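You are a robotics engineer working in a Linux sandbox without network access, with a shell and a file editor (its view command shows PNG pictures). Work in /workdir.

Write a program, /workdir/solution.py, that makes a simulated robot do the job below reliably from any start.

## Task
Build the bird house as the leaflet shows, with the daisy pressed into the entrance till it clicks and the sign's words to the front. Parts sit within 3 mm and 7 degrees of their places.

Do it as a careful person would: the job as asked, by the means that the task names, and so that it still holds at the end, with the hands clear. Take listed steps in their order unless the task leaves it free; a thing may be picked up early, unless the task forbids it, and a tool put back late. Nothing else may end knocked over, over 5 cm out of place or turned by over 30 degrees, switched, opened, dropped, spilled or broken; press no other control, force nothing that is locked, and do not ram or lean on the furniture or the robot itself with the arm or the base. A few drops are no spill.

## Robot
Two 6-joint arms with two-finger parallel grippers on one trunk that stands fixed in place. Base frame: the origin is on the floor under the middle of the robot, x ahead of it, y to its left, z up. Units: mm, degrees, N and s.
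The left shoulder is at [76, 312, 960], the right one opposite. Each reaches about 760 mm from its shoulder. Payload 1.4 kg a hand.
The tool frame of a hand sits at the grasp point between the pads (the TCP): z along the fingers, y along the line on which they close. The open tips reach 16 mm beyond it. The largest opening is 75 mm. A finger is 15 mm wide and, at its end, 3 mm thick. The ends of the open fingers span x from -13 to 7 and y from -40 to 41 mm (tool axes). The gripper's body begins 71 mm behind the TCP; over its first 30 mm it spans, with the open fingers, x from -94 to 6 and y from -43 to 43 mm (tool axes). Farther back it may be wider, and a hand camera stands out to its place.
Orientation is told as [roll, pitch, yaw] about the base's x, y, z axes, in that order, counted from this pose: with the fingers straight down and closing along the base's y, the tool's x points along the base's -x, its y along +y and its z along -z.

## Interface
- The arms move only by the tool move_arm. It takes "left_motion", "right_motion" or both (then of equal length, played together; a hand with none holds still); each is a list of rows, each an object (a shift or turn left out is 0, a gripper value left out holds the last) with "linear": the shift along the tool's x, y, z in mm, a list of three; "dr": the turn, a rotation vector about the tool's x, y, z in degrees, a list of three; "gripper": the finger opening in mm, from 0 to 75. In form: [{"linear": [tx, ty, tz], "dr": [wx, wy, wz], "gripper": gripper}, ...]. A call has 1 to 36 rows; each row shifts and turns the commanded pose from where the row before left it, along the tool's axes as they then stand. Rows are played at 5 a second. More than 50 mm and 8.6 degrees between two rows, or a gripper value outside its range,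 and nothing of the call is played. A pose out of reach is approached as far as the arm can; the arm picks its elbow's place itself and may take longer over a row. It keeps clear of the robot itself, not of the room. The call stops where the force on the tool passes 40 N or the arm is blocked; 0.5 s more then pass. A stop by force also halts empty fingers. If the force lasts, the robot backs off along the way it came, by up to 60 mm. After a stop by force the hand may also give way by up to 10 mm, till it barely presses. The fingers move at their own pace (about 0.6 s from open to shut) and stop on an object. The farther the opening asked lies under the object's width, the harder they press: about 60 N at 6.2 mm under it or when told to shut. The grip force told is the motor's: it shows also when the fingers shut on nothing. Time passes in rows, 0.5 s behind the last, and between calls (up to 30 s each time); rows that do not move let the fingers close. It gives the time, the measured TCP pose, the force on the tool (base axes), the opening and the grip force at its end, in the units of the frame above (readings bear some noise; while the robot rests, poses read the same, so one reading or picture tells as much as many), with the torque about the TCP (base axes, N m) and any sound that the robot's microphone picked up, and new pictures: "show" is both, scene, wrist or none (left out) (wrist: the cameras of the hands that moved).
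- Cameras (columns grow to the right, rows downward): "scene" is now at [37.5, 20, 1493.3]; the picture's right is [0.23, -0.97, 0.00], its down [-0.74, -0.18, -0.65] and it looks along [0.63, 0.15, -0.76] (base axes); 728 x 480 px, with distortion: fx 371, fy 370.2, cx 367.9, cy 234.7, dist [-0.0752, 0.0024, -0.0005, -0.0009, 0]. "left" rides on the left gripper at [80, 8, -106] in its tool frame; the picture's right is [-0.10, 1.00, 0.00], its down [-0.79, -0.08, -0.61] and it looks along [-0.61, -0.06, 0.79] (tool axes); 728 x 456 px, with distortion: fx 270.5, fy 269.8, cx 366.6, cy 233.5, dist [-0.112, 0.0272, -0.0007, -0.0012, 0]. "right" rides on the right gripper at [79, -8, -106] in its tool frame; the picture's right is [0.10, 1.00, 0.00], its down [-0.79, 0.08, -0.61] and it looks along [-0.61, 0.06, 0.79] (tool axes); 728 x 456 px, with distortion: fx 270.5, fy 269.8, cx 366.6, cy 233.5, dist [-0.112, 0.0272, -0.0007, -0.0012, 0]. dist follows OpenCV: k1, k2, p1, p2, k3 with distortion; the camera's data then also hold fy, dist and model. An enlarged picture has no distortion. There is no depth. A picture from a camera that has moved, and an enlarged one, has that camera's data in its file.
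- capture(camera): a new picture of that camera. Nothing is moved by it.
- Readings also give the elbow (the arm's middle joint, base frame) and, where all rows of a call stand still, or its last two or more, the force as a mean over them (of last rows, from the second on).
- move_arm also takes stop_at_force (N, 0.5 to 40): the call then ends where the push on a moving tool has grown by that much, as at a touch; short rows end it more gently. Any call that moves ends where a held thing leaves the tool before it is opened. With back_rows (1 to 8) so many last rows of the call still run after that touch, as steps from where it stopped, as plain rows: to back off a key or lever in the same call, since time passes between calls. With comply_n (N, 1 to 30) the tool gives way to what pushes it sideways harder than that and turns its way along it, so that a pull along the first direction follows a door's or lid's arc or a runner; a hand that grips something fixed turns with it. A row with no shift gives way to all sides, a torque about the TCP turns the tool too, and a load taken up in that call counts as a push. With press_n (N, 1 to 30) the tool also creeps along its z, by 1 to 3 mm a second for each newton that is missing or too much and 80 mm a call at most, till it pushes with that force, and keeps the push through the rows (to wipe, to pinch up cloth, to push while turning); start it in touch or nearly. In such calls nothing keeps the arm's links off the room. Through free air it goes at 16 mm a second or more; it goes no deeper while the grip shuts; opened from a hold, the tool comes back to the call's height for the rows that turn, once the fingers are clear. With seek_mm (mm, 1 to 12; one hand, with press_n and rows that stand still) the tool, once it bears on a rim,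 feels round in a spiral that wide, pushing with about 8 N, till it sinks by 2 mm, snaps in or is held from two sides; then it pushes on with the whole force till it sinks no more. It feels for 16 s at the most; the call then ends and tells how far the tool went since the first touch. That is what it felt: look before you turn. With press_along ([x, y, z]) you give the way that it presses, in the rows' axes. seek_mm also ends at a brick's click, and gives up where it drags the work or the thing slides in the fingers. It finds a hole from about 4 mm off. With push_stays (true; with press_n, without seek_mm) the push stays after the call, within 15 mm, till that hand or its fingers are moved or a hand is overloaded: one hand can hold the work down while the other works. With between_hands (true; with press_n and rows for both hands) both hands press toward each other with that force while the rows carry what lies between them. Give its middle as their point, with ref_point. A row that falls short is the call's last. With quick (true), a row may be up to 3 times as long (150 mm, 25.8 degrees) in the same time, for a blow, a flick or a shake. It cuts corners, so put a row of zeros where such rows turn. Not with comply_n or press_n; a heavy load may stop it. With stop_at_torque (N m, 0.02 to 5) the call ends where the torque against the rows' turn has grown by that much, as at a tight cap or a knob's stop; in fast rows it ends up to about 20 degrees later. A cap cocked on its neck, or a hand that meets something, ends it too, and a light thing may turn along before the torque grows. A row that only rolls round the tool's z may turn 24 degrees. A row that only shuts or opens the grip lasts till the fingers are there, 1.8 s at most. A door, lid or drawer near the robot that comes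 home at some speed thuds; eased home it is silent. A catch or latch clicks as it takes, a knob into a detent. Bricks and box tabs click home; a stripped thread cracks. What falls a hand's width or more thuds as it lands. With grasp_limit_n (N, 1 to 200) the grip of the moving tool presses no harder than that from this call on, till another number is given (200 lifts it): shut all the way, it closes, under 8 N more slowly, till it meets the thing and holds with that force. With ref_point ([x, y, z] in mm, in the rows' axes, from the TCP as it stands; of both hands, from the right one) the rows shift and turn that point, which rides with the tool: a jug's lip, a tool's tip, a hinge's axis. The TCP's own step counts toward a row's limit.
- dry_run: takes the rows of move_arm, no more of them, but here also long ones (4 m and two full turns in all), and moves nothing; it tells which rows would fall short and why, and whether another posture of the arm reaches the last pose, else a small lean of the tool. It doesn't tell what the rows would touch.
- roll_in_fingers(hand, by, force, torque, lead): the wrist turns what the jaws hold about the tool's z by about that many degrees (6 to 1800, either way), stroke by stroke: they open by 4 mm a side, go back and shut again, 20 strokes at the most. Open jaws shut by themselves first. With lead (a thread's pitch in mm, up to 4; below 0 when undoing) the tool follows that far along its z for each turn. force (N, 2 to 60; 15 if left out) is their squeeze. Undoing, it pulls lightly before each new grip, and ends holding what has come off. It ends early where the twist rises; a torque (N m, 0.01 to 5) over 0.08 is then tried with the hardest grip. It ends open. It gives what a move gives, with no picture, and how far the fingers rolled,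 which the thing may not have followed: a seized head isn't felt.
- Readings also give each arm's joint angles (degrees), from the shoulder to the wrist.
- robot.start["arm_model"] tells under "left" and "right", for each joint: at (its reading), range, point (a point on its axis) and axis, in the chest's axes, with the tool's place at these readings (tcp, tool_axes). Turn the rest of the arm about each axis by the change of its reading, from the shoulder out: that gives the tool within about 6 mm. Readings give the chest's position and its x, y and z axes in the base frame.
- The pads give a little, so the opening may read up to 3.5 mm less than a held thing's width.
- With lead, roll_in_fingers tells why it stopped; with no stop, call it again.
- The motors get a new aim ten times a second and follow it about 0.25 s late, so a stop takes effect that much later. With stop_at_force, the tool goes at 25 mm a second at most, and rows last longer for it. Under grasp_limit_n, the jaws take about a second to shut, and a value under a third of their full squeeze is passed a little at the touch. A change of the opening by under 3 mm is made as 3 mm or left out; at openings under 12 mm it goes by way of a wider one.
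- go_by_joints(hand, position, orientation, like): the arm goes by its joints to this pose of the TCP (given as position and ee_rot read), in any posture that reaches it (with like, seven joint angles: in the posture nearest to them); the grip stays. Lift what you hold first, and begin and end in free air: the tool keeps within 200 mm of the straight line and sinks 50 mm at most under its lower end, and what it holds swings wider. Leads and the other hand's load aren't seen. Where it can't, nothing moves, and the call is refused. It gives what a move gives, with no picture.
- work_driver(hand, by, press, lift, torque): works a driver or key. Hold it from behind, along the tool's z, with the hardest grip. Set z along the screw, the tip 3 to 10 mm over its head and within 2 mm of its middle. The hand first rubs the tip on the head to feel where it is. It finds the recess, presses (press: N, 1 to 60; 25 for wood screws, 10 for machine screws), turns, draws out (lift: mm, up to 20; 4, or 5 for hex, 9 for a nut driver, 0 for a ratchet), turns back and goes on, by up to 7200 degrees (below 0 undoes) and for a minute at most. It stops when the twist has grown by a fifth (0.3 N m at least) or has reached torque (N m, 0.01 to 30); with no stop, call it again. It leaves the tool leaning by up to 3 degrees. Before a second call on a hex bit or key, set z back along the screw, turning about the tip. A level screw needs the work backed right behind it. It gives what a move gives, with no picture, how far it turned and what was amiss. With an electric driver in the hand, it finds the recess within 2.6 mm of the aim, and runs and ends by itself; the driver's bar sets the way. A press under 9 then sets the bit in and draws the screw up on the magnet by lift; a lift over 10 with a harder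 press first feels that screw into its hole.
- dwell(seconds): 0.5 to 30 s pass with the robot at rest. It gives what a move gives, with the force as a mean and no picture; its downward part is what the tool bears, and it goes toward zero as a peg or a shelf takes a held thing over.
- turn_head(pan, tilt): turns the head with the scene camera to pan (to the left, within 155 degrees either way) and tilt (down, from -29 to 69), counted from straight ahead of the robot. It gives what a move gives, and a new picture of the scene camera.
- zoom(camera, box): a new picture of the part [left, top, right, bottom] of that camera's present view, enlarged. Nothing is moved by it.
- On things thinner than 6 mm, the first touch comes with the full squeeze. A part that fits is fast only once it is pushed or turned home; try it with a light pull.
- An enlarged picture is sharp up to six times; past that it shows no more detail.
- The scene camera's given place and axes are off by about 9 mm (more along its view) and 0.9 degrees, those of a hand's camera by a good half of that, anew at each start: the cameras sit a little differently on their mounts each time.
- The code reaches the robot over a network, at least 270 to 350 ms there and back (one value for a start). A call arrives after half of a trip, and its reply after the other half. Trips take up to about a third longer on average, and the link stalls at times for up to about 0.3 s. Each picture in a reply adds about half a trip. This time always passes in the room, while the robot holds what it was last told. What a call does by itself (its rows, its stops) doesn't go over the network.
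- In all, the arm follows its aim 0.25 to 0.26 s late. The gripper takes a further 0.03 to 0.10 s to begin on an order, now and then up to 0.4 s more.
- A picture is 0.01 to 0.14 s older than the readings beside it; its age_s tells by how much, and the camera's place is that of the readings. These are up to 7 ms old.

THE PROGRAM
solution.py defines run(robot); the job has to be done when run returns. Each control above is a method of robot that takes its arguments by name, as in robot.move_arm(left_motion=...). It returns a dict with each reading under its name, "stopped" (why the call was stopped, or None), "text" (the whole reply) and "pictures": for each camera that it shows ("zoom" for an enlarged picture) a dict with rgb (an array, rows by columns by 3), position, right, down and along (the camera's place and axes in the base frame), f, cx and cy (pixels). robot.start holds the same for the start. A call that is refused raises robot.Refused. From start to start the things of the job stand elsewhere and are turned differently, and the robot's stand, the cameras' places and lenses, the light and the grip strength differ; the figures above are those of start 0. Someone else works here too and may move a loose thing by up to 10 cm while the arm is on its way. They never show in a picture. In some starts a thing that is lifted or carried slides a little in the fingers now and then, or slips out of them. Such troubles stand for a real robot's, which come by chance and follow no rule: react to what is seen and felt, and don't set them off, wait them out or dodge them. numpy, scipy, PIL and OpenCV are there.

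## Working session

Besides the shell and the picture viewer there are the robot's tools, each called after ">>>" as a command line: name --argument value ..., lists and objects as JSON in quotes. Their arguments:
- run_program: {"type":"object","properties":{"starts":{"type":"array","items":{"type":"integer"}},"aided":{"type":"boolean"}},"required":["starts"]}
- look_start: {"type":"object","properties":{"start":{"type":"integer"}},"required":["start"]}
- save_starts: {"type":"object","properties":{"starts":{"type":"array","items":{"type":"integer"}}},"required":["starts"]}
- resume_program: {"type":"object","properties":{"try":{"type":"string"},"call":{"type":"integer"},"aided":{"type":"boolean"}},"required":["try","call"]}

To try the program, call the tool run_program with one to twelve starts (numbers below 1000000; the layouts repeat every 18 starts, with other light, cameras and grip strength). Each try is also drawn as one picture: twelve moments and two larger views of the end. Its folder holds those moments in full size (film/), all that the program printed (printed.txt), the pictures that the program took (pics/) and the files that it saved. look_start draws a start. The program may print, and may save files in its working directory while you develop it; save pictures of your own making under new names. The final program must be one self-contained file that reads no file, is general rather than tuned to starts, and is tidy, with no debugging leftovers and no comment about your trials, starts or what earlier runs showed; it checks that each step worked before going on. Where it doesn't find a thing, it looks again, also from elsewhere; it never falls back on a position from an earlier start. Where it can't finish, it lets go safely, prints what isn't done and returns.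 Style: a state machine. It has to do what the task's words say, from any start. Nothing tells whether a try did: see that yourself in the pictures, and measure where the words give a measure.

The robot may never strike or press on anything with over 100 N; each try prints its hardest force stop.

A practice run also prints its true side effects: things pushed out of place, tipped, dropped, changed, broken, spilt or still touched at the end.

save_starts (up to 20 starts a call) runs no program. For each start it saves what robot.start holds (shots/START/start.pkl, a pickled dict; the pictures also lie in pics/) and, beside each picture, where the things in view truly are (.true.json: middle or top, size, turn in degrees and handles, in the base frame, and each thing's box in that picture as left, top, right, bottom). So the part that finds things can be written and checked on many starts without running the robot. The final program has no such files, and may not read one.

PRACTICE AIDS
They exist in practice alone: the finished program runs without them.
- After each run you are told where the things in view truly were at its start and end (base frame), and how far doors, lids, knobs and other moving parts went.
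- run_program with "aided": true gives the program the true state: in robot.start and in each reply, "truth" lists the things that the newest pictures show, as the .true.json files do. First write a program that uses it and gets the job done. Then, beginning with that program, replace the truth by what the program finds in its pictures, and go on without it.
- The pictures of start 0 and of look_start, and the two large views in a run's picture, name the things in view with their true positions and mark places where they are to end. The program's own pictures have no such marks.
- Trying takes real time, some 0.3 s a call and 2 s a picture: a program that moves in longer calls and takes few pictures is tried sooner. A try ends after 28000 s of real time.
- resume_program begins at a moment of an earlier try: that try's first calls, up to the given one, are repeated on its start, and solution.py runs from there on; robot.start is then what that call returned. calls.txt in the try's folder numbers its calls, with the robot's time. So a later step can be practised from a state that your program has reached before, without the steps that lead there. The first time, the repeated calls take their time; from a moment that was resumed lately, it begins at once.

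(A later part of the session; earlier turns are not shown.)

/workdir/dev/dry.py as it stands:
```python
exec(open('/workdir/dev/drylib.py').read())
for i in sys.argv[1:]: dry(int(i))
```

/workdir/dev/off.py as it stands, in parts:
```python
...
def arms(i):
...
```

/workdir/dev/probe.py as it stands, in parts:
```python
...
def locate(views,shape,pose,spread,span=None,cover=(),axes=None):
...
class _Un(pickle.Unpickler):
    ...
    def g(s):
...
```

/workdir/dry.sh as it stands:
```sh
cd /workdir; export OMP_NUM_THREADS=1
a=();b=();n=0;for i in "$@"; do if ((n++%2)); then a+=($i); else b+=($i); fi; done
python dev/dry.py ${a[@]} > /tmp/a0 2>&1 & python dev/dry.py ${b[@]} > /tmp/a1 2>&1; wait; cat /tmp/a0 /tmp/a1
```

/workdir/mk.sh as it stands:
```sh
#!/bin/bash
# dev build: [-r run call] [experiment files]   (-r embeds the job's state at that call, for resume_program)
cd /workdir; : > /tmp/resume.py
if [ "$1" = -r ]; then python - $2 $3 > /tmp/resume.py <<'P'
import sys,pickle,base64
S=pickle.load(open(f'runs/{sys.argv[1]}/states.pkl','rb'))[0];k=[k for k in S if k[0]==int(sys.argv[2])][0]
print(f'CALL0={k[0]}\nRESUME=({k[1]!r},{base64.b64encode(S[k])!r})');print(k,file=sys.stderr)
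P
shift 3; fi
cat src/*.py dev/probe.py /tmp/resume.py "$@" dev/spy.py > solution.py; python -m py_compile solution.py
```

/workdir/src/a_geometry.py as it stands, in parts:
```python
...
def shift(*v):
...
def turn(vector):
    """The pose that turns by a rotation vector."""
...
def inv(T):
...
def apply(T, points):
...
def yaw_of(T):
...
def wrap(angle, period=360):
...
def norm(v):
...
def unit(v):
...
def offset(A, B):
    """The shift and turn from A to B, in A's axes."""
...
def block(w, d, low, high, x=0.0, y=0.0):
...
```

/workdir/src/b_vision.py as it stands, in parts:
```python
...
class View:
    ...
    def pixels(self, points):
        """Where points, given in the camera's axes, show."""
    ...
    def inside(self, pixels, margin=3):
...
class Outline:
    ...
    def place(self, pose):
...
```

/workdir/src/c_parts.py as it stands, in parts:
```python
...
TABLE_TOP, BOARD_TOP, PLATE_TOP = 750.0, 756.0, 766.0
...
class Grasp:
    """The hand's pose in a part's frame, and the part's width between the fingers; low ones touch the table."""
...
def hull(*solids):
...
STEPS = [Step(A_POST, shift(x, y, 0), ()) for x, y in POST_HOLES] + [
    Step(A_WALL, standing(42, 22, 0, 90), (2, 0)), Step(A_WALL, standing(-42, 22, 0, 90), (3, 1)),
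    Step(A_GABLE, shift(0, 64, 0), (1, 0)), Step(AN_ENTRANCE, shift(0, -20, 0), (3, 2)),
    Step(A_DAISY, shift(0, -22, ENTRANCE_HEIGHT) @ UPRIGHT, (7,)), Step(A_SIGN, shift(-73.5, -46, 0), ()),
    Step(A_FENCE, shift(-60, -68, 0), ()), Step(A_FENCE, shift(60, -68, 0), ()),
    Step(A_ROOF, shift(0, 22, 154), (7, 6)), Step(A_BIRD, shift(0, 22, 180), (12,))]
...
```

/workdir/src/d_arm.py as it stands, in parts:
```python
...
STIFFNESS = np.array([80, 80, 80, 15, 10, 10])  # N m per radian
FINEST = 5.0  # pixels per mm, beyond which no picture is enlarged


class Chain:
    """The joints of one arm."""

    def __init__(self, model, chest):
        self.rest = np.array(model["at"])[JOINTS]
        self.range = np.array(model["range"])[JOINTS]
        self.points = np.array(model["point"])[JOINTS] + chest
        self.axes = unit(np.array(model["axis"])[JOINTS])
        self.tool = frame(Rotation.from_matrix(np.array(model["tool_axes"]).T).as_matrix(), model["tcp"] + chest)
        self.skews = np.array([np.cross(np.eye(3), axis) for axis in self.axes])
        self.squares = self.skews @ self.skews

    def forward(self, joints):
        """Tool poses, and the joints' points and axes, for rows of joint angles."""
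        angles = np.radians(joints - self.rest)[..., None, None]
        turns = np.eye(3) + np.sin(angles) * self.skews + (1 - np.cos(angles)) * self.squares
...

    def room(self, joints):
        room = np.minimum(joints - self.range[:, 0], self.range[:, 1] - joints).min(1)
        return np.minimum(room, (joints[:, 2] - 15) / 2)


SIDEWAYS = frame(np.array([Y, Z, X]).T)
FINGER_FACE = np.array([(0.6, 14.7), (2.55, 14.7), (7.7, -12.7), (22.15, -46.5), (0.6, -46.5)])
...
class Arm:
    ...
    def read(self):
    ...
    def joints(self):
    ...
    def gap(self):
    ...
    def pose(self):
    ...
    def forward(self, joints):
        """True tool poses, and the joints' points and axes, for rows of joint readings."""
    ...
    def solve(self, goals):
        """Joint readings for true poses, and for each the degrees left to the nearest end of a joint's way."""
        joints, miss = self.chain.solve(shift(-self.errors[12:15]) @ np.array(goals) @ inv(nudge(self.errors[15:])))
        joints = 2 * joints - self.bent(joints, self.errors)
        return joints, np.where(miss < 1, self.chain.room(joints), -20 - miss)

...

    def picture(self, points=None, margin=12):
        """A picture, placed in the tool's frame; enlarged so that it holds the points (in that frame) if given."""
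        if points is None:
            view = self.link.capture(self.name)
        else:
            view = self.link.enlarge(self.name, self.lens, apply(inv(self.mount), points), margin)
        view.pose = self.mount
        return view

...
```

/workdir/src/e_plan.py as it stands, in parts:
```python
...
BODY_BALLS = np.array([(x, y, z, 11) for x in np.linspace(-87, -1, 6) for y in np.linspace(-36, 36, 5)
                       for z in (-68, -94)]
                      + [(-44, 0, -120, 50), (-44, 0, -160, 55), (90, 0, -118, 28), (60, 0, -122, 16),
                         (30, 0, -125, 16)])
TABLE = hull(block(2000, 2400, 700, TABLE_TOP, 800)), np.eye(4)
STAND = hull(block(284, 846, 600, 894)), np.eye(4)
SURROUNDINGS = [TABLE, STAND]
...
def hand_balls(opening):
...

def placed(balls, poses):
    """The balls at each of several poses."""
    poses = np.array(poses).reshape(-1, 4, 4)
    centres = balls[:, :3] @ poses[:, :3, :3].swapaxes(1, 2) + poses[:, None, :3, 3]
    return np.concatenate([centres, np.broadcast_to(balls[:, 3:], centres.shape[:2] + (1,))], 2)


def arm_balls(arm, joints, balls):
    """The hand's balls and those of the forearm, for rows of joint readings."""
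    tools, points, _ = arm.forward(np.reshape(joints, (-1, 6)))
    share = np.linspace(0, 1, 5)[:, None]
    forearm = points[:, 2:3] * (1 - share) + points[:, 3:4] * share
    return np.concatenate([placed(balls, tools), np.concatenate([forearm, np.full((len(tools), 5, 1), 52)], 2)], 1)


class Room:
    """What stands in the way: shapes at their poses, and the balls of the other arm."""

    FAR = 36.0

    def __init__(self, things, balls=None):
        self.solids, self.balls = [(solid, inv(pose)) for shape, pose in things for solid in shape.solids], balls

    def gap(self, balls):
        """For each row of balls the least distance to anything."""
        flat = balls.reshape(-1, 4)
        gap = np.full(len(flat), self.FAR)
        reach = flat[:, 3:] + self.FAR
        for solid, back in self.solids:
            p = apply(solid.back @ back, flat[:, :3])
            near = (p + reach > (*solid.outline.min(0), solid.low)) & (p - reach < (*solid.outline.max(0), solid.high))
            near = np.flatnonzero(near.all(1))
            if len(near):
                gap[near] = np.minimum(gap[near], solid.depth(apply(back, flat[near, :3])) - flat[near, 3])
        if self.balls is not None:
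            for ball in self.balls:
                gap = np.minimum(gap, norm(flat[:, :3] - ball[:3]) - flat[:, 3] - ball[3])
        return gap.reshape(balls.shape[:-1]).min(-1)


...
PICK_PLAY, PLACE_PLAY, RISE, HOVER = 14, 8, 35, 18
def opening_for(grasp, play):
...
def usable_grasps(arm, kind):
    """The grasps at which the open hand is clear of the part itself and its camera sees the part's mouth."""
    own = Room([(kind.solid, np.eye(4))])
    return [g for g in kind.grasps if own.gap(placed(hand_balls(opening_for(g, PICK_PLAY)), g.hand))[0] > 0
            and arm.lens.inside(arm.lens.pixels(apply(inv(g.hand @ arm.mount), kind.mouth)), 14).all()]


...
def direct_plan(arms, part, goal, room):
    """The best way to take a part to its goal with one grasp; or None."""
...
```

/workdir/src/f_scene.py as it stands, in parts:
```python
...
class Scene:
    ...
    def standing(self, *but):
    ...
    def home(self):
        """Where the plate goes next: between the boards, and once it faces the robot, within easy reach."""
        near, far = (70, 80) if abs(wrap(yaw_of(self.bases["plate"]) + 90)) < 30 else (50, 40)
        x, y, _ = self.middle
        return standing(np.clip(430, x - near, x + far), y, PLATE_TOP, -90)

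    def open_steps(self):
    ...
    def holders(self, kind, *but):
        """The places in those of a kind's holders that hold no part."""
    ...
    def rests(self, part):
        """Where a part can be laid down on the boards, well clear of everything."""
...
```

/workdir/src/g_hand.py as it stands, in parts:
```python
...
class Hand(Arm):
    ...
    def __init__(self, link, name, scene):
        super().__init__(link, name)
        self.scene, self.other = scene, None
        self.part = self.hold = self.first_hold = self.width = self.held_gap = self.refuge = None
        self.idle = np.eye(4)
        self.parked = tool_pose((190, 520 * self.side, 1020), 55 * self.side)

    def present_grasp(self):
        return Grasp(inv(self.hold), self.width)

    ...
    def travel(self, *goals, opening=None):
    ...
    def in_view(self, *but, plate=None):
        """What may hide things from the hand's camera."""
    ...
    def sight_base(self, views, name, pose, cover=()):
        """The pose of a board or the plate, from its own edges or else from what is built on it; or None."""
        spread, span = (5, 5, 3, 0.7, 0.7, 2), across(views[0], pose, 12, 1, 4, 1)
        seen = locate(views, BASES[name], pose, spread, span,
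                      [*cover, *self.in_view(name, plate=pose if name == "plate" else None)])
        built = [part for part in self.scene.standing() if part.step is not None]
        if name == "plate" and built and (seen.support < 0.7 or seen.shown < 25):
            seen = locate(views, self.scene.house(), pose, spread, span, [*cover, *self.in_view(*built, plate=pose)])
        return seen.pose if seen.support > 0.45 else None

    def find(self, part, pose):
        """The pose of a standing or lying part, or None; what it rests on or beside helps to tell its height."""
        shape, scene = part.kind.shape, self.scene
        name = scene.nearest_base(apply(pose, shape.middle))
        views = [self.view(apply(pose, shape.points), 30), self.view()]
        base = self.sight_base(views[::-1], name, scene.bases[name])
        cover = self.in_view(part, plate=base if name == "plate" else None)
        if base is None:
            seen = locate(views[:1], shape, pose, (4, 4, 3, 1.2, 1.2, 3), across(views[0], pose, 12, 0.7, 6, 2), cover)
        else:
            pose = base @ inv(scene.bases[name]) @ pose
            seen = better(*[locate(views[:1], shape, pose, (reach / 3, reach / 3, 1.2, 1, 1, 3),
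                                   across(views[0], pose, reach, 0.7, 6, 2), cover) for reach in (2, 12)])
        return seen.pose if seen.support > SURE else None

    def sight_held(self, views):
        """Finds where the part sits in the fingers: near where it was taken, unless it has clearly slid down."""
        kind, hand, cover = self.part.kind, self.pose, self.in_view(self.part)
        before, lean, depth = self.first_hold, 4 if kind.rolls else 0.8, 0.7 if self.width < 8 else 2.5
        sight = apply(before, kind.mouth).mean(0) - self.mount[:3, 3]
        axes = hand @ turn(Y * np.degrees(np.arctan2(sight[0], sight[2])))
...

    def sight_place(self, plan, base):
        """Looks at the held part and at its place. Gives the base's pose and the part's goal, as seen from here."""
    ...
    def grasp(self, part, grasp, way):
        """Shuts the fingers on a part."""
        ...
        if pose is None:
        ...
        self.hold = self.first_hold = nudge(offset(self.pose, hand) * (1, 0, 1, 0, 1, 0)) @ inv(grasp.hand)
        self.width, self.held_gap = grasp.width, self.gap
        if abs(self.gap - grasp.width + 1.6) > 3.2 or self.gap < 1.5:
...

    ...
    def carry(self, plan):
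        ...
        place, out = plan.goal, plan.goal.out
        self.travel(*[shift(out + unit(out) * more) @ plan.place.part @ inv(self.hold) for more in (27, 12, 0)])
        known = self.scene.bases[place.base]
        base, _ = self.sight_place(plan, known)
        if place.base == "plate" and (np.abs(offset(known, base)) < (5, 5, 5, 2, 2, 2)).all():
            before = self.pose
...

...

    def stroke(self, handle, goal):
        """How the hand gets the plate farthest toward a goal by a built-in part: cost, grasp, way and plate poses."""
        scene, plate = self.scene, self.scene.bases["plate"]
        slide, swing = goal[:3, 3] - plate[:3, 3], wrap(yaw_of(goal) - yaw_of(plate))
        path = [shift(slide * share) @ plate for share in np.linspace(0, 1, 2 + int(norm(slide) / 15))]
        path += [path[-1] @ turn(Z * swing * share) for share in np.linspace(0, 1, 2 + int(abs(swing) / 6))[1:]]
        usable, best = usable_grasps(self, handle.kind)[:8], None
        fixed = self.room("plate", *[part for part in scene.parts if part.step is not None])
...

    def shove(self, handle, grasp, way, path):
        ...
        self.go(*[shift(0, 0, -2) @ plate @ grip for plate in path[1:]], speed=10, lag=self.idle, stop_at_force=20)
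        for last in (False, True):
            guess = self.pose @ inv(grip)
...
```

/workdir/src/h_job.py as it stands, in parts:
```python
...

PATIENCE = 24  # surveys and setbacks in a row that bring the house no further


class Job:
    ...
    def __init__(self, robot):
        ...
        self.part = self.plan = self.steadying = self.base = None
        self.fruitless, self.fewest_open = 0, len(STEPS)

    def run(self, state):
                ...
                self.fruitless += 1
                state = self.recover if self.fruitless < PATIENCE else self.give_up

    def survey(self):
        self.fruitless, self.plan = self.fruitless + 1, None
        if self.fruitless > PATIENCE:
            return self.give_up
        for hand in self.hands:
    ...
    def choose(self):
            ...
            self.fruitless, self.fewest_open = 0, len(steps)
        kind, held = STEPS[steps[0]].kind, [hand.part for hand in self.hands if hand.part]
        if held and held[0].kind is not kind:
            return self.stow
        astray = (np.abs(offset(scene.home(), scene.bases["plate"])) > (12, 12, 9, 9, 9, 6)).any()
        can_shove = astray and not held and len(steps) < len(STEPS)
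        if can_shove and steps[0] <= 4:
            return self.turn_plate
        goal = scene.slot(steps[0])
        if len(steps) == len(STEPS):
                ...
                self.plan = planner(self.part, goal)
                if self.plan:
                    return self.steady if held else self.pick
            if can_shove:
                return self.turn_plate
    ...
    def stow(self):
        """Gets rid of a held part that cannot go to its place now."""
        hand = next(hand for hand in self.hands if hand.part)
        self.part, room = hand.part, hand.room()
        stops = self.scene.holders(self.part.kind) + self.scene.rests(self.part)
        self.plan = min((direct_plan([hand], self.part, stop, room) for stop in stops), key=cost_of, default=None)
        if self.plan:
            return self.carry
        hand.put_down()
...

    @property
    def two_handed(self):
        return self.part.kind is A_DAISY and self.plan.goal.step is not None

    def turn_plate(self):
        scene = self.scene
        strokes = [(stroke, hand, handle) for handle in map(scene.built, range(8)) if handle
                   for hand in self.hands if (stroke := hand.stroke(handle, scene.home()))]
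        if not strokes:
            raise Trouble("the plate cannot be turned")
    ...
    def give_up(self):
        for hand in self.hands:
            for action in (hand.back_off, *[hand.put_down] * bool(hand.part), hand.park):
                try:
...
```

```bash
cd /workdir && python - <<'P'
import re
def sub(f,a,b,n=1):
    s=open(f).read();assert s.count(a)>=1,(f,a);open(f,'w').write(s.replace(a,b,n))
sub('src/d_arm.py','''FINEST = 5.0  # pixels per mm, beyond which no picture is enlarged
''','''FINEST = 5.0  # pixels per mm, beyond which no picture is enlarged
STAND_CORNER = np.array([142, 423, 894])
WRIST_BALLS = np.array([(-44, 0, -120, 50), (-44, 0, -160, 55)])


def placed(balls, poses):
    """Balls (x, y, z, radius) at each of several poses."""
    poses = np.array(poses).reshape(-1, 4, 4)
    centres = balls[:, :3] @ poses[:, :3, :3].swapaxes(1, 2) + poses[:, None, :3, 3]
    return np.concatenate([centres, np.broadcast_to(balls[:, 3:], centres.shape[:2] + (1,))], 2)


def with_forearm(balls, tools, points):
    """A hand's balls and those of its forearm, for tool poses and the joints' points that go with them."""
    share = np.linspace(0, 1, 5)[:, None]
    forearm = points[:, 2:3] * (1 - share) + points[:, 3:4] * share
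    return np.concatenate([placed(balls, tools), np.concatenate([forearm, np.full((len(tools), 5, 1), 52)], 2)], 1)
''')
sub('src/d_arm.py','''    def room(self, joints):
        room = np.minimum(joints - self.range[:, 0], self.range[:, 1] - joints).min(1)
        return np.minimum(room, (joints[:, 2] - 15) / 2)
''','''    def room(self, joints):
        """What is left to the ends of the joints' ways, to the stretched arm and to the robot's own stand."""
        balls = with_forearm(WRIST_BALLS, *self.forward(joints)[:2])
        to_stand = norm((np.abs(balls[..., :3]) - STAND_CORNER).clip(0)) - balls[..., 3] - 13
        return np.c_[joints - self.range[:, 0], self.range[:, 1] - joints, (joints[:, 2] - 15) / 2, to_stand].min(1)
''')
sub('src/d_arm.py','''"""Joint readings for true poses, and for each the degrees left to the nearest end of a joint's way."""''','''"""Joint readings for true poses, and for each the room that the arm has left there."""''')
sub('src/e_plan.py','''                       for z in (-68, -94)]
                      + [(-44, 0, -120, 50), (-44, 0, -160, 55), (90, 0, -118, 28), (60, 0, -122, 16),
                         (30, 0, -125, 16)])''','''                       for z in (-68, -94)]
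                      + [*WRIST_BALLS, (90, 0, -118, 28), (60, 0, -122, 16), (30, 0, -125, 16)])''')
sub('src/e_plan.py','STAND = hull(block(284, 846, 600, 894)), np.eye(4)','STAND = hull(block(*2 * STAND_CORNER[:2], 600, STAND_CORNER[2])), np.eye(4)')
s=open('src/e_plan.py').read()
a=s.index('def placed(');b=s.index('class Room:')
s=s[:a]+'''def arm_balls(arm, joints, balls):
    """The hand's balls and those of the forearm, for rows of joint readings."""
    return with_forearm(balls, *arm.forward(np.reshape(joints, (-1, 6)))[:2])


'''+s[b:]
open('src/e_plan.py','w').write(s)
sub('src/e_plan.py','''    """The grasps at which the open hand is clear of the part itself and its camera sees the part's mouth."""
    own = Room([(kind.solid, np.eye(4))])
    return [g for g in kind.grasps if own.gap(placed(hand_balls(opening_for(g, PICK_PLAY)), g.hand))[0] > 0
            and arm.lens.inside(arm.lens.pixels(apply(inv(g.hand @ arm.mount), kind.mouth)), 14).all()]
''','''    """The grasps at which the open hand is clear of the part itself, and its camera sees the mouth and beyond."""
    own = Room([(kind.solid, np.eye(4))])
    return [g for g in kind.grasps if own.gap(placed(hand_balls(opening_for(g, PICK_PLAY)), g.hand))[0] > 0
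            and arm.sees(g.hand, kind.mouth).all() and arm.sees(g.hand, kind.mouth - 12 * Z).any()]
''')
sub('src/d_arm.py','''    def picture(self, points=None, margin=12):''','''    def sees(self, pose, points):
        """Which points lie in the camera's view while the hand is at a pose."""
        return self.lens.inside(self.lens.pixels(apply(inv(pose @ self.mount), points)), 14)

    def picture(self, points=None, margin=12):''')
sub('src/g_hand.py','''        """The pose of a board or the plate, from its own edges or else from what is built on it; or None."""''','''        """The pose of a board or the plate, from its own edges or else from what is built on it.

        Gives the supposed pose if next to nothing of it is in view, and None if the views tell against it.
        """''')
sub('src/g_hand.py','''        if name == "plate" and built and (seen.support < 0.7 or seen.shown < 25):
            seen = locate(views, self.scene.house(), pose, spread, span, [*cover, *self.in_view(*built, plate=pose)])
        return seen.pose if seen.support > 0.45 else None
''','''        if name == "plate" and built and (seen.support < 0.7 or seen.shown < 25):
            house = locate(views, self.scene.house(), pose, spread, span, [*cover, *self.in_view(*built, plate=pose)])
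            seen = house if house.shown > 12 else seen
        return pose if seen.shown < 12 else seen.pose if seen.support > 0.45 else None
''')
sub('src/g_hand.py','''        if base is None:
            seen = locate(views[:1], shape, pose, (4, 4, 3''','''        if base is None or base is scene.bases[name]:
            seen = locate(views[:1], shape, pose, (4, 4, 3''')
sub('src/g_hand.py','''        self.travel(*[shift(out + unit(out) * more) @ plan.place.part @ inv(self.hold) for more in (27, 12, 0)])
        known = self.scene.bases[place.base]
        base, _ = self.sight_place(plan, known)
        if place.base == "plate" and (np.abs(offset(known, base)) < (5, 5, 5, 2, 2, 2)).all():''','''        rim = apply(plan.place.part @ shift(0, 0, place.sink - 12), self.part.kind.mouth)
        stands = [shift(out + unit(out) * more) @ plan.place.part @ inv(self.hold) for more in (27, 12, 0)]
        self.travel(*[stand for stand in stands[:2] if self.sees(stand, rim).any()], stands[2])
        known = self.scene.bases[place.base]
        base, _ = self.sight_place(plan, known)
        if place.base == "plate" and base is not known and (np.abs(offset(known, base)) < (5, 5, 5, 2, 2, 2)).all():''')
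sub('src/g_hand.py','for last in (False, True):','for last in (False, False, False, True):')
P
bash dry.sh 0 1 2 3 4 5 6 7 8 9 10 11 12 13 14 15 16 17
```

```text
1 46s calls=310 rows=2837 built=14 pos:L20/20 pos:R20/30(turn>-90) pos:L20/20 pos:L20/30 pos:L20/30 sid:L4/30 sid:L4/30 pla:L71/30 ent:L4/30 dai:R30/-20 ent:L4/70 sig:R48/50 fen:R5/40 fen:L64/40 fen:R5/30 roo:R14/40 bir:R53/80 bir:L53/40 The bird house is built.
3 30s calls=294 rows=2737 built=14 pos:L20/20 pos:L20/20(turn>-90) pos:R20/40 pos:L20/20 pos:L20/20 sid:L4/30 sid:L4/30 pla:L71/30 ent:L4/30 dai:R30/-20 ent:L4/70 sig:R6/10 fen:R5/30 fen:R64/40 fen:R5/30 roo:R14/30 bir:R53/30 The bird house is built.
5 27s calls=263 rows=2429 built=14 pos:L20/20 pos:L20/30 pos:L20/30 pos:L20/30 sid:L4/20 sid:L4/30 pla:L71/30 ent:L71/30 dai:R30/-10 ent:L4/70 sig:R48/50 fen:R64/-15 fen:R5/40 roo:R14/50 bir:R53/50 The bird house is built.
7 65s calls=302 rows=2905 built=14 pos:L20/30 pos:R20/30(turn>-90) pos:R20/30(turn>-90) pos:L20/40 pos:L20/30 pos:L20/30 sid:L4/40 sid:L4/30 pla:L71/50 ent:L71/40 dai:R30/-20 ent:L4/70 sig:R48/50 fen:R64/40 fen:R64/35 roo:R14/30 bir:R53/50 bir:R14/40 The bird house is built.
9 26s calls=272 rows=2556 built=14 pos:L20/30 pos:R20/30(turn>-90) pos:L20/30 pos:L20/30 pos:L20/30 sid:L4/30 sid:L4/30 pla:L71/40 ent:L71/30 dai:R30/-20 ent:L4/70 sig:R48/50 fen:R64/40 fen:R64/35 roo:R14/30 bir:R14/40 The bird house is built.
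11 42s calls=313 rows=2981 built=14 pos:L20/40 pos:R20/40(turn>-149) pos:R20/30(turn>-90) pos:R20/30(turn>-90) pos:L20/40 pos:L20/30 pos:L20/30 sid:L4/40 sid:L4/30 pla:L71/50 ent:L71/40 dai:R30/-10 ent:L4/70 sig:R48/50 fen:R64/40 fen:R64/40 roo:R14/40 bir:R14/40 bir:L14/50 The bird house is built.
13 72s calls=321 rows=3002 built=14 pos:L20/20 pos:R20/30(turn>-90) pos:R20/30 pos:L20/30 pos:L20/20 sid:R4/30 sid:L4/30 pla:L71/50 ent:L4/30 dai:R30/-20 ent:L4/70 sig:R48/50 fen:R5/30 fen:R64/40 fen:R5/30 roo:R14/30 bir:R53/110 bir:R53/70 bir:R14/40 The bird house is built.
15 45s calls=310 rows=2838 built=14 pos:L20/20 pos:L20/20(turn>-90) pos:L20/20 pos:L20/30 pos:L20/30 sid:L4/30 sid:L4/30 pla:L71/30 ent:L4/30 dai:R30/-20 ent:L4/70 sig:R48/50 fen:R5/40 fen:L64/40 fen:R5/40 roo:R14/40 bir:R14/20 bir:R53/40 The bird house is built.
17 35s calls=292 rows=2715 built=14 pos:L20/20 pos:L20/30(turn>-90) pos:L20/30 pos:L20/20 pos:L20/30 sid:L4/30 sid:L4/30 pla:L71/40 ent:L4/30 dai:R30/-20 ent:L4/70 sig:R48/50 fen:R5/30 fen:R64/40 fen:R5/30 roo:R14/30 bir:R14/40 The bird house is built.
0 26s calls=275 rows=2532 built=14 pos:L20/20 pos:L20/30(turn>-90) pos:L20/30 pos:L20/30 pos:L20/30 sid:L4/30 sid:L4/30 pla:L71/30 ent:L71/30 dai:R30/-10 ent:L4/70 sig:R48/50 fen:R64/40 fen:R64/35 roo:R14/40 bir:R53/40 The bird house is built.
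2 38s calls=301 rows=2713 built=14 pos:L20/30 pos:L20/30(turn>-90) pos:L20/30(turn>-90) pos:L20/30 pos:L20/30 pos:L20/30 sid:L4/30 sid:L4/30 pla:L71/40 ent:L71/30 dai:R30/-10 ent:L4/70 sig:R48/50 fen:L64/40 fen:R64/40 roo:R14/50 bir:R14/50 bir:L14/50 The bird house is built.
4 33s calls=293 rows=2693 built=14 pos:L20/20 pos:L20/30(turn>-90) pos:R20/50 pos:L20/30 pos:L20/30 sid:L4/30 sid:L4/30 pla:L71/40 ent:L4/30 dai:R30/-20 ent:L4/70 sig:R48/50 fen:R5/40 fen:R64/40 fen:R5/30 roo:R14/30 bir:R14/40 The bird house is built.
6 44s calls=309 rows=2956 built=14 pos:L20/20 pos:R20/30(turn>-90) pos:L20/30(turn>-90) pos:R20/40 pos:L20/20 pos:L20/30 sid:L4/30 sid:L4/30 pla:L71/40 ent:L4/30 dai:R30/-20 ent:L4/70 sig:R6/10 fen:R5/30 fen:L64/40 fen:R5/30 roo:R14/30 bir:R53/30 The bird house is built.
8 32s calls=297 rows=2725 built=14 pos:L20/30 pos:L20/30(turn>-125) pos:L20/30(turn>-90) pos:L20/30(turn>-90) pos:L20/30 pos:L20/30 pos:L20/30 sid:L4/30 sid:L4/30 pla:L71/40 ent:L71/40 dai:R30/-10 ent:L4/70 sig:R48/50 fen:R64/40 fen:R64/40 roo:R14/50 bir:R14/50 The bird house is built.
10 27s calls=273 rows=2479 built=14 pos:L20/20 pos:L20/30(turn>-90) pos:L20/30 pos:L20/30 pos:L20/30 sid:L4/30 sid:L4/30 pla:L71/30 ent:L71/30 dai:R30/-20 ent:L4/70 sig:R48/50 fen:R64/40 fen:R64/35 roo:R14/40 bir:R14/40 The bird house is built.
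12 67s calls=274 rows=2591 built=14 pos:L20/20 pos:L20/30(turn>-90) pos:L20/20 pos:L20/30 pos:L20/20 sid:L4/30 sid:L4/30 pla:L71/30 ent:L4/30 dai:R30/-20 ent:L4/70 sig:L6/60 fen:R64/-35 fen:R5/30 roo:R14/30 bir:R14/40 The bird house is built.
14 42s calls=285 rows=2655 built=14 pos:L20/30 pos:L20/30(turn>-90) pos:R20/30(turn>-90) pos:L20/30 pos:L20/30 pos:L20/30 sid:L4/30 sid:L4/30 pla:L71/40 ent:L71/30 dai:R30/-20 ent:L4/70 sig:R48/50 fen:R64/40 fen:R64/35 roo:R14/30 bir:R14/40 The bird house is built.
16 37s calls=295 rows=2816 built=14 pos:L20/20 pos:R20/30(turn>-90) pos:R20/30 pos:L20/30 pos:L20/30 sid:R4/30 sid:L4/30 pla:L71/50 ent:L4/30 dai:R30/-20 ent:L4/70 sig:R6/10 fen:R5/30 fen:R64/40 fen:R5/30 roo:R14/30 bir:R53/30 The bird house is built.
```

```bash
cd /workdir && python - <<'P'
def sub(f,a,b,n=1):
    s=open(f).read();assert s.count(a)>=1,(f,a);open(f,'w').write(s.replace(a,b,n))
sub('src/e_plan.py','kind.mouth - 12 * Z','kind.mouth - 20 * Z')
sub('src/f_scene.py','''        """Where the plate goes next: between the boards, and once it faces the robot, within easy reach."""
        near, far = (70, 80) if abs(wrap(yaw_of(self.bases["plate"]) + 90)) < 30 else (50, 40)
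        x, y, _ = self.middle
        return standing(np.clip(430, x - near, x + far), y, PLATE_TOP, -90)
''','''        """Where the plate is best built on: between the boards, facing the robot, within easy reach of both arms."""
        x, y, _ = self.middle
        return standing(np.clip(420, x - 85, x + 80), np.clip(30, y - 28, y + 28), PLATE_TOP, -90)

    def way_home(self):
        """The plate's poses on its way home; it makes wide turns midway between the boards."""
        plate, home, (x, y, _) = self.bases["plate"], self.home(), self.middle
        swing, path = wrap(yaw_of(home) - yaw_of(plate)), [plate]

        def slide(place):
            way = (place - path[-1][:3, 3]) * (1, 1, 0)
            path.extend([shift(way * share) @ path[-1] for share in np.linspace(0, 1, 1 + round(norm(way) / 12))[1:]])

        if abs(swing) > 30:
            slide(np.array([np.clip(home[0, 3], x - 50, x + 40), y, 0]))
        path += [path[-1] @ turn(Z * swing * share) for share in np.linspace(0, 1, 1 + round(abs(swing) / 5))[1:]]
        slide(home[:3, 3])
        return path
''')
sub('src/g_hand.py','''    def stroke(self, handle, goal):
        """How the hand gets the plate farthest toward a goal by a built-in part: cost, grasp, way and plate poses."""
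        scene, plate = self.scene, self.scene.bases["plate"]
        slide, swing = goal[:3, 3] - plate[:3, 3], wrap(yaw_of(goal) - yaw_of(plate))
        path = [shift(slide * share) @ plate for share in np.linspace(0, 1, 2 + int(norm(slide) / 15))]
        path += [path[-1] @ turn(Z * swing * share) for share in np.linspace(0, 1, 2 + int(abs(swing) / 6))[1:]]
''','''    def stroke(self, handle, path):
        """How the hand gets the plate farthest along a path by a built-in part: cost, grasp, way and plate poses."""
        scene, plate = self.scene, path[0]
''')
sub('src/h_job.py','hand.stroke(handle, scene.home())','hand.stroke(handle, scene.way_home())')
sub('src/h_job.py','''        astray = (np.abs(offset(scene.home(), scene.bases["plate"])) > (12, 12, 9, 9, 9, 6)).any()
        can_shove = astray and not held and len(steps) < len(STEPS)
        if can_shove and steps[0] <= 4:
            return self.turn_plate
''','''        can_shove = scene.astray() > 1 and not held and len(steps) < len(STEPS)
        if can_shove and steps[0] <= 4 and scene.astray() > self.leeway:
            return self.turn_plate
''')
sub('src/h_job.py','''        scene = self.scene
        strokes =''','''        scene = self.scene
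        if scene.astray() < 4:
            self.leeway += 0.4
        strokes =''')
sub('src/h_job.py','self.fruitless, self.fewest_open = 0, len(STEPS)','self.fruitless, self.fewest_open, self.leeway = 0, len(STEPS), 1.0')
sub('src/f_scene.py','''    def way_home(self):''','''    def astray(self):
        """How far the plate is from home, in multiples of what does not matter."""
        return np.abs(offset(self.home(), self.bases["plate"]) / (12, 12, 9, 9, 9, 6)).max()

    def way_home(self):''')
P
bash dry.sh 0 1 2 3 4 5 6 7 8 9 10 11 12 13 14 15 16 17
```

```text
1 40s calls=311 rows=2875 built=14 pos:L20/20 pos:R20/30(turn>-90) pos:L20/20 pos:L20/30 pos:L20/30 sid:L4/30 sid:L4/30 pla:L71/30 ent:L4/30 dai:R30/-20 ent:L4/70 sig:R48/50 fen:R5/40 fen:R64/40 fen:R5/30 roo:R14/30 bir:R53/80 bir:R14/40 The bird house is built.
3 31s calls=293 rows=2729 built=14 pos:L20/20 pos:L20/20(turn>-90) pos:L20/20 pos:L20/20 pos:L20/20 sid:L4/30 sid:L4/30 pla:L71/30 ent:L4/30 dai:R30/-20 ent:L4/70 sig:R6/10 fen:R5/30 fen:R64/40 fen:R5/30 roo:R14/30 bir:R53/40 The bird house is built.
5 29s calls=274 rows=2540 built=14 pos:L20/20 pos:L20/30(turn>-90) pos:L20/30 pos:L20/30 pos:L20/30 sid:L4/30 sid:L4/30 pla:L71/30 ent:L71/30 dai:R30/-20 ent:L4/70 sig:R48/50 fen:L64/35 fen:R5/40 roo:R14/40 bir:R53/40 The bird house is built.
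7 62s calls=289 rows=2772 built=14 pos:L20/30 pos:R20/30(turn>-90) pos:L20/30 pos:L20/30 pos:L20/30 sid:L4/30 sid:L4/30 pla:L71/40 ent:L71/30 dai:R30/-20 ent:L4/70 sig:R48/50 fen:R64/40 fen:R64/40 roo:R14/30 bir:R53/40 bir:R14/40 The bird house is built.
9 34s calls=273 rows=2572 built=14 pos:L20/30 pos:R20/30(turn>-90) pos:L20/30 pos:L20/30 pos:L20/30 sid:L4/30 sid:L4/30 pla:L71/30 ent:L71/30 dai:R30/-20 ent:L4/70 sig:R48/50 fen:R64/40 fen:R64/35 roo:R14/30 bir:R14/40 The bird house is built.
11 39s calls=302 rows=2837 built=14 pos:L20/40 pos:R20/40(turn>-144) pos:R20/30(turn>-90) pos:L20/30 pos:L20/30 pos:L20/30 sid:L4/30 sid:L4/30 pla:L71/40 ent:L71/40 dai:R30/-10 ent:L4/70 sig:R48/50 fen:R64/40 fen:R64/40 roo:R14/40 bir:R14/40 bir:L14/40 The bird house is built.
13 71s calls=324 rows=3048 built=14 pos:L20/20 pos:R20/30(turn>-90) pos:R20/30 pos:L20/20 pos:L20/20 sid:R4/30 sid:L4/30 pla:L71/40 ent:L4/30 dai:R30/-20 ent:L4/70 sig:R48/50 fen:R5/30 fen:L64/40 fen:R5/30 roo:R14/30 bir:R53/110 bir:R53/70 bir:R14/40 The bird house is built.
15 44s calls=311 rows=2848 built=14 pos:L20/20 pos:L20/20(turn>-90) pos:L20/20 pos:L20/30 pos:L20/30 sid:L4/30 sid:L4/30 pla:L71/30 ent:L4/30 dai:R30/-20 ent:L4/70 sig:R48/50 fen:R5/40 fen:R64/40 fen:R5/40 roo:R14/30 bir:R14/20 bir:R53/40 The bird house is built.
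17 35s calls=292 rows=2712 built=14 pos:L20/20 pos:L20/30(turn>-90) pos:L20/20 pos:L20/20 pos:L20/30 sid:L4/30 sid:L4/30 pla:L71/30 ent:L4/30 dai:R30/-20 ent:L4/70 sig:R48/50 fen:R5/30 fen:R64/40 fen:R5/30 roo:R14/30 bir:R14/40 The bird house is built.
0 30s calls=275 rows=2547 built=14 pos:L20/20 pos:L20/30(turn>-91) pos:L20/30 pos:L20/30 pos:L20/30 sid:L4/30 sid:L4/30 pla:L71/30 ent:L71/30 dai:R30/-20 ent:L4/70 sig:R48/50 fen:R64/40 fen:R64/35 roo:R14/30 bir:R53/40 The bird house is built.
2 44s calls=290 rows=2638 built=14 pos:L20/30 pos:L20/30(turn>-90) pos:L20/30 pos:L20/30 pos:L20/30 sid:L4/30 sid:L4/30 pla:L71/40 ent:L71/30 dai:R30/-10 ent:L4/70 sig:R48/50 fen:R64/40 fen:R64/40 roo:R14/40 bir:R14/50 bir:L14/40 The bird house is built.
4 34s calls=293 rows=2677 built=14 pos:L20/20 pos:L20/30(turn>-88) pos:L20/20 pos:L20/30 pos:L20/30 sid:L4/30 sid:L4/30 pla:L71/30 ent:L4/30 dai:R30/-20 ent:L4/70 sig:R48/50 fen:R5/40 fen:R64/40 fen:R5/30 roo:R14/30 bir:R14/40 The bird house is built.
6 54s calls=296 rows=2789 built=14 pos:L20/20 pos:R20/30(turn>-90) pos:L20/30 pos:L20/20 pos:L20/30 sid:L4/30 sid:L4/30 pla:L71/30 ent:L4/30 dai:R30/-20 ent:L4/70 sig:R6/10 fen:R5/30 fen:R64/40 fen:R5/30 roo:R14/30 bir:R53/30 The bird house is built.
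8 41s calls=284 rows=2624 built=14 pos:L20/30 pos:L20/30(turn>-125) pos:L20/30(turn>-90) pos:L20/30 pos:L20/30 pos:L20/30 sid:L4/30 sid:L4/30 pla:L71/40 ent:L71/40 dai:R30/-10 ent:L4/70 sig:R48/50 fen:R64/40 fen:R64/40 roo:R14/40 bir:R14/50 The bird house is built.
10 35s calls=274 rows=2510 built=14 pos:L20/20 pos:L20/30(turn>-90) pos:L20/30 pos:L20/30 pos:L20/30 sid:L4/30 sid:L4/30 pla:L71/30 ent:L71/30 dai:R30/-20 ent:L4/70 sig:R48/50 fen:R64/40 fen:R64/40 roo:R14/30 bir:R14/40 The bird house is built.
12 80s calls=311 rows=2910 built=14 pos:L20/20 pos:L20/30(turn>-90) pos:L20/20 pos:L20/30 pos:L20/20 sid:L4/30 sid:L4/30 pla:L71/30 ent:L4/30 dai:R30/-20 ent:L4/70 sig:L6/60 fen:L5/10 fen:R64/40 fen:R5/20 fen:L5/10 roo:R14/30 bir:R14/40 The bird house is built.
14 51s calls=274 rows=2534 built=14 pos:L20/30 pos:L20/30(turn>-90) pos:L20/30 pos:L20/30 pos:L20/30 sid:L4/30 sid:L4/30 pla:L71/30 ent:L71/30 dai:R30/-20 ent:L4/70 sig:R48/50 fen:R64/40 fen:R64/40 roo:R14/30 bir:R14/40 The bird house is built.
16 36s calls=294 rows=2825 built=14 pos:L20/20 pos:R20/30(turn>-90) pos:R20/30 pos:L20/20 pos:L20/20 sid:R4/30 sid:L4/30 pla:L71/40 ent:L4/30 dai:R30/-20 ent:L4/70 sig:R6/10 fen:R5/30 fen:L64/40 fen:R5/30 roo:R14/30 bir:R53/30 The bird house is built.
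```

```bash
cd /workdir && python - <<'P'
def sub(f,a,b,n=1):
    s=open(f).read();assert s.count(a)>=1,(f,a);open(f,'w').write(s.replace(a,b,n))
J='src/h_job.py'
sub(J,'''PATIENCE = 24  # surveys and setbacks in a row that bring the house no further
''','''PATIENCE = 24  # surveys and setbacks in a row that bring the house no further
GRACE = 6  # so many more serve to put a held part away
''')
sub(J,'state = self.recover if self.fruitless < PATIENCE else self.give_up','state = self.recover if self.fruitless < PATIENCE + GRACE else self.give_up')
sub(J,'''    def survey(self):
        self.fruitless, self.plan = self.fruitless + 1, None
        if self.fruitless > PATIENCE:
''','''    @property
    def holder(self):
        return next((hand for hand in self.hands if hand.part), None)

    def survey(self):
        self.fruitless, self.plan = self.fruitless + 1, None
        if self.fruitless > PATIENCE + (GRACE if self.holder else 0):
''')
sub(J,'''        kind, held = STEPS[steps[0]].kind, [hand.part for hand in self.hands if hand.part]
        if held and held[0].kind is not kind:
''','''        kind, held = STEPS[steps[0]].kind, self.holder and [self.holder.part]
        if held and (held[0].kind is not kind or self.holder.setbacks > 2 or self.fruitless > PATIENCE):
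''')
sub(J,'''        hand = next(hand for hand in self.hands if hand.part)
        self.part, room = hand.part, hand.room()
        stops = self.scene.holders(self.part.kind) + self.scene.rests(self.part)
        self.plan = min((direct_plan([hand], self.part, stop, room) for stop in stops), key=cost_of, default=None)
        if self.plan:
''','''        hand = self.holder
        self.part, room = hand.part, hand.room()
        stops = self.scene.rests(self.part) + (self.scene.holders(self.part.kind) if hand.setbacks < 5 else [])
        self.plan = min((direct_plan([hand], self.part, stop, room) for stop in stops), key=cost_of, default=None)
        if self.plan and hand.setbacks < 7:
''')
sub(J,'''        if self.plan:
            self.plan.grasp.cost += 1.5
''','''        if self.holder:
            self.holder.setbacks += 1
            self.holder.taken_by.cost += 1.0
        elif self.plan:
            self.plan.grasp.cost += 1.5
''')
sub(J,'for action in (hand.back_off, *[hand.put_down] * bool(hand.part), hand.park):','for action in (hand.back_off, hand.park, *[hand.put_down, hand.park] * bool(hand.part)):')
H='src/g_hand.py'
sub(H,'self.part = self.hold = self.first_hold = self.width = self.held_gap = self.refuge = None\n        self.idle = np.eye(4)','self.part = self.hold = self.first_hold = self.taken_by = self.held_gap = self.refuge = None\n        self.idle, self.setbacks = np.eye(4), 0')
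sub(H,'Grasp(inv(self.hold), self.width)','Grasp(inv(self.hold), self.taken_by.width)')
sub(H,'0.7 if self.width < 8 else 2.5','0.7 if self.taken_by.width < 8 else 2.5')
sub(H,'self.width, self.held_gap = grasp.width, self.gap','self.taken_by, self.held_gap, self.setbacks = grasp, self.gap, 0')
P
grep -n "self.width" src/g_hand.py; bash dry.sh 3 8; ./mk.sh
```

```text
8 40s calls=284 rows=2624 built=14 pos:L20/30 pos:L20/30(turn>-125) pos:L20/30(turn>-90) pos:L20/30 pos:L20/30 pos:L20/30 sid:L4/30 sid:L4/30 pla:L71/40 ent:L71/40 dai:R30/-10 ent:L4/70 sig:R48/50 fen:R64/40 fen:R64/40 roo:R14/40 bir:R14/50 The bird house is built.
3 32s calls=293 rows=2729 built=14 pos:L20/20 pos:L20/20(turn>-90) pos:L20/20 pos:L20/20 pos:L20/20 sid:L4/30 sid:L4/30 pla:L71/30 ent:L4/30 dai:R30/-20 ent:L4/70 sig:R6/10 fen:R5/30 fen:R64/40 fen:R5/30 roo:R14/30 bir:R53/40 The bird house is built.
```

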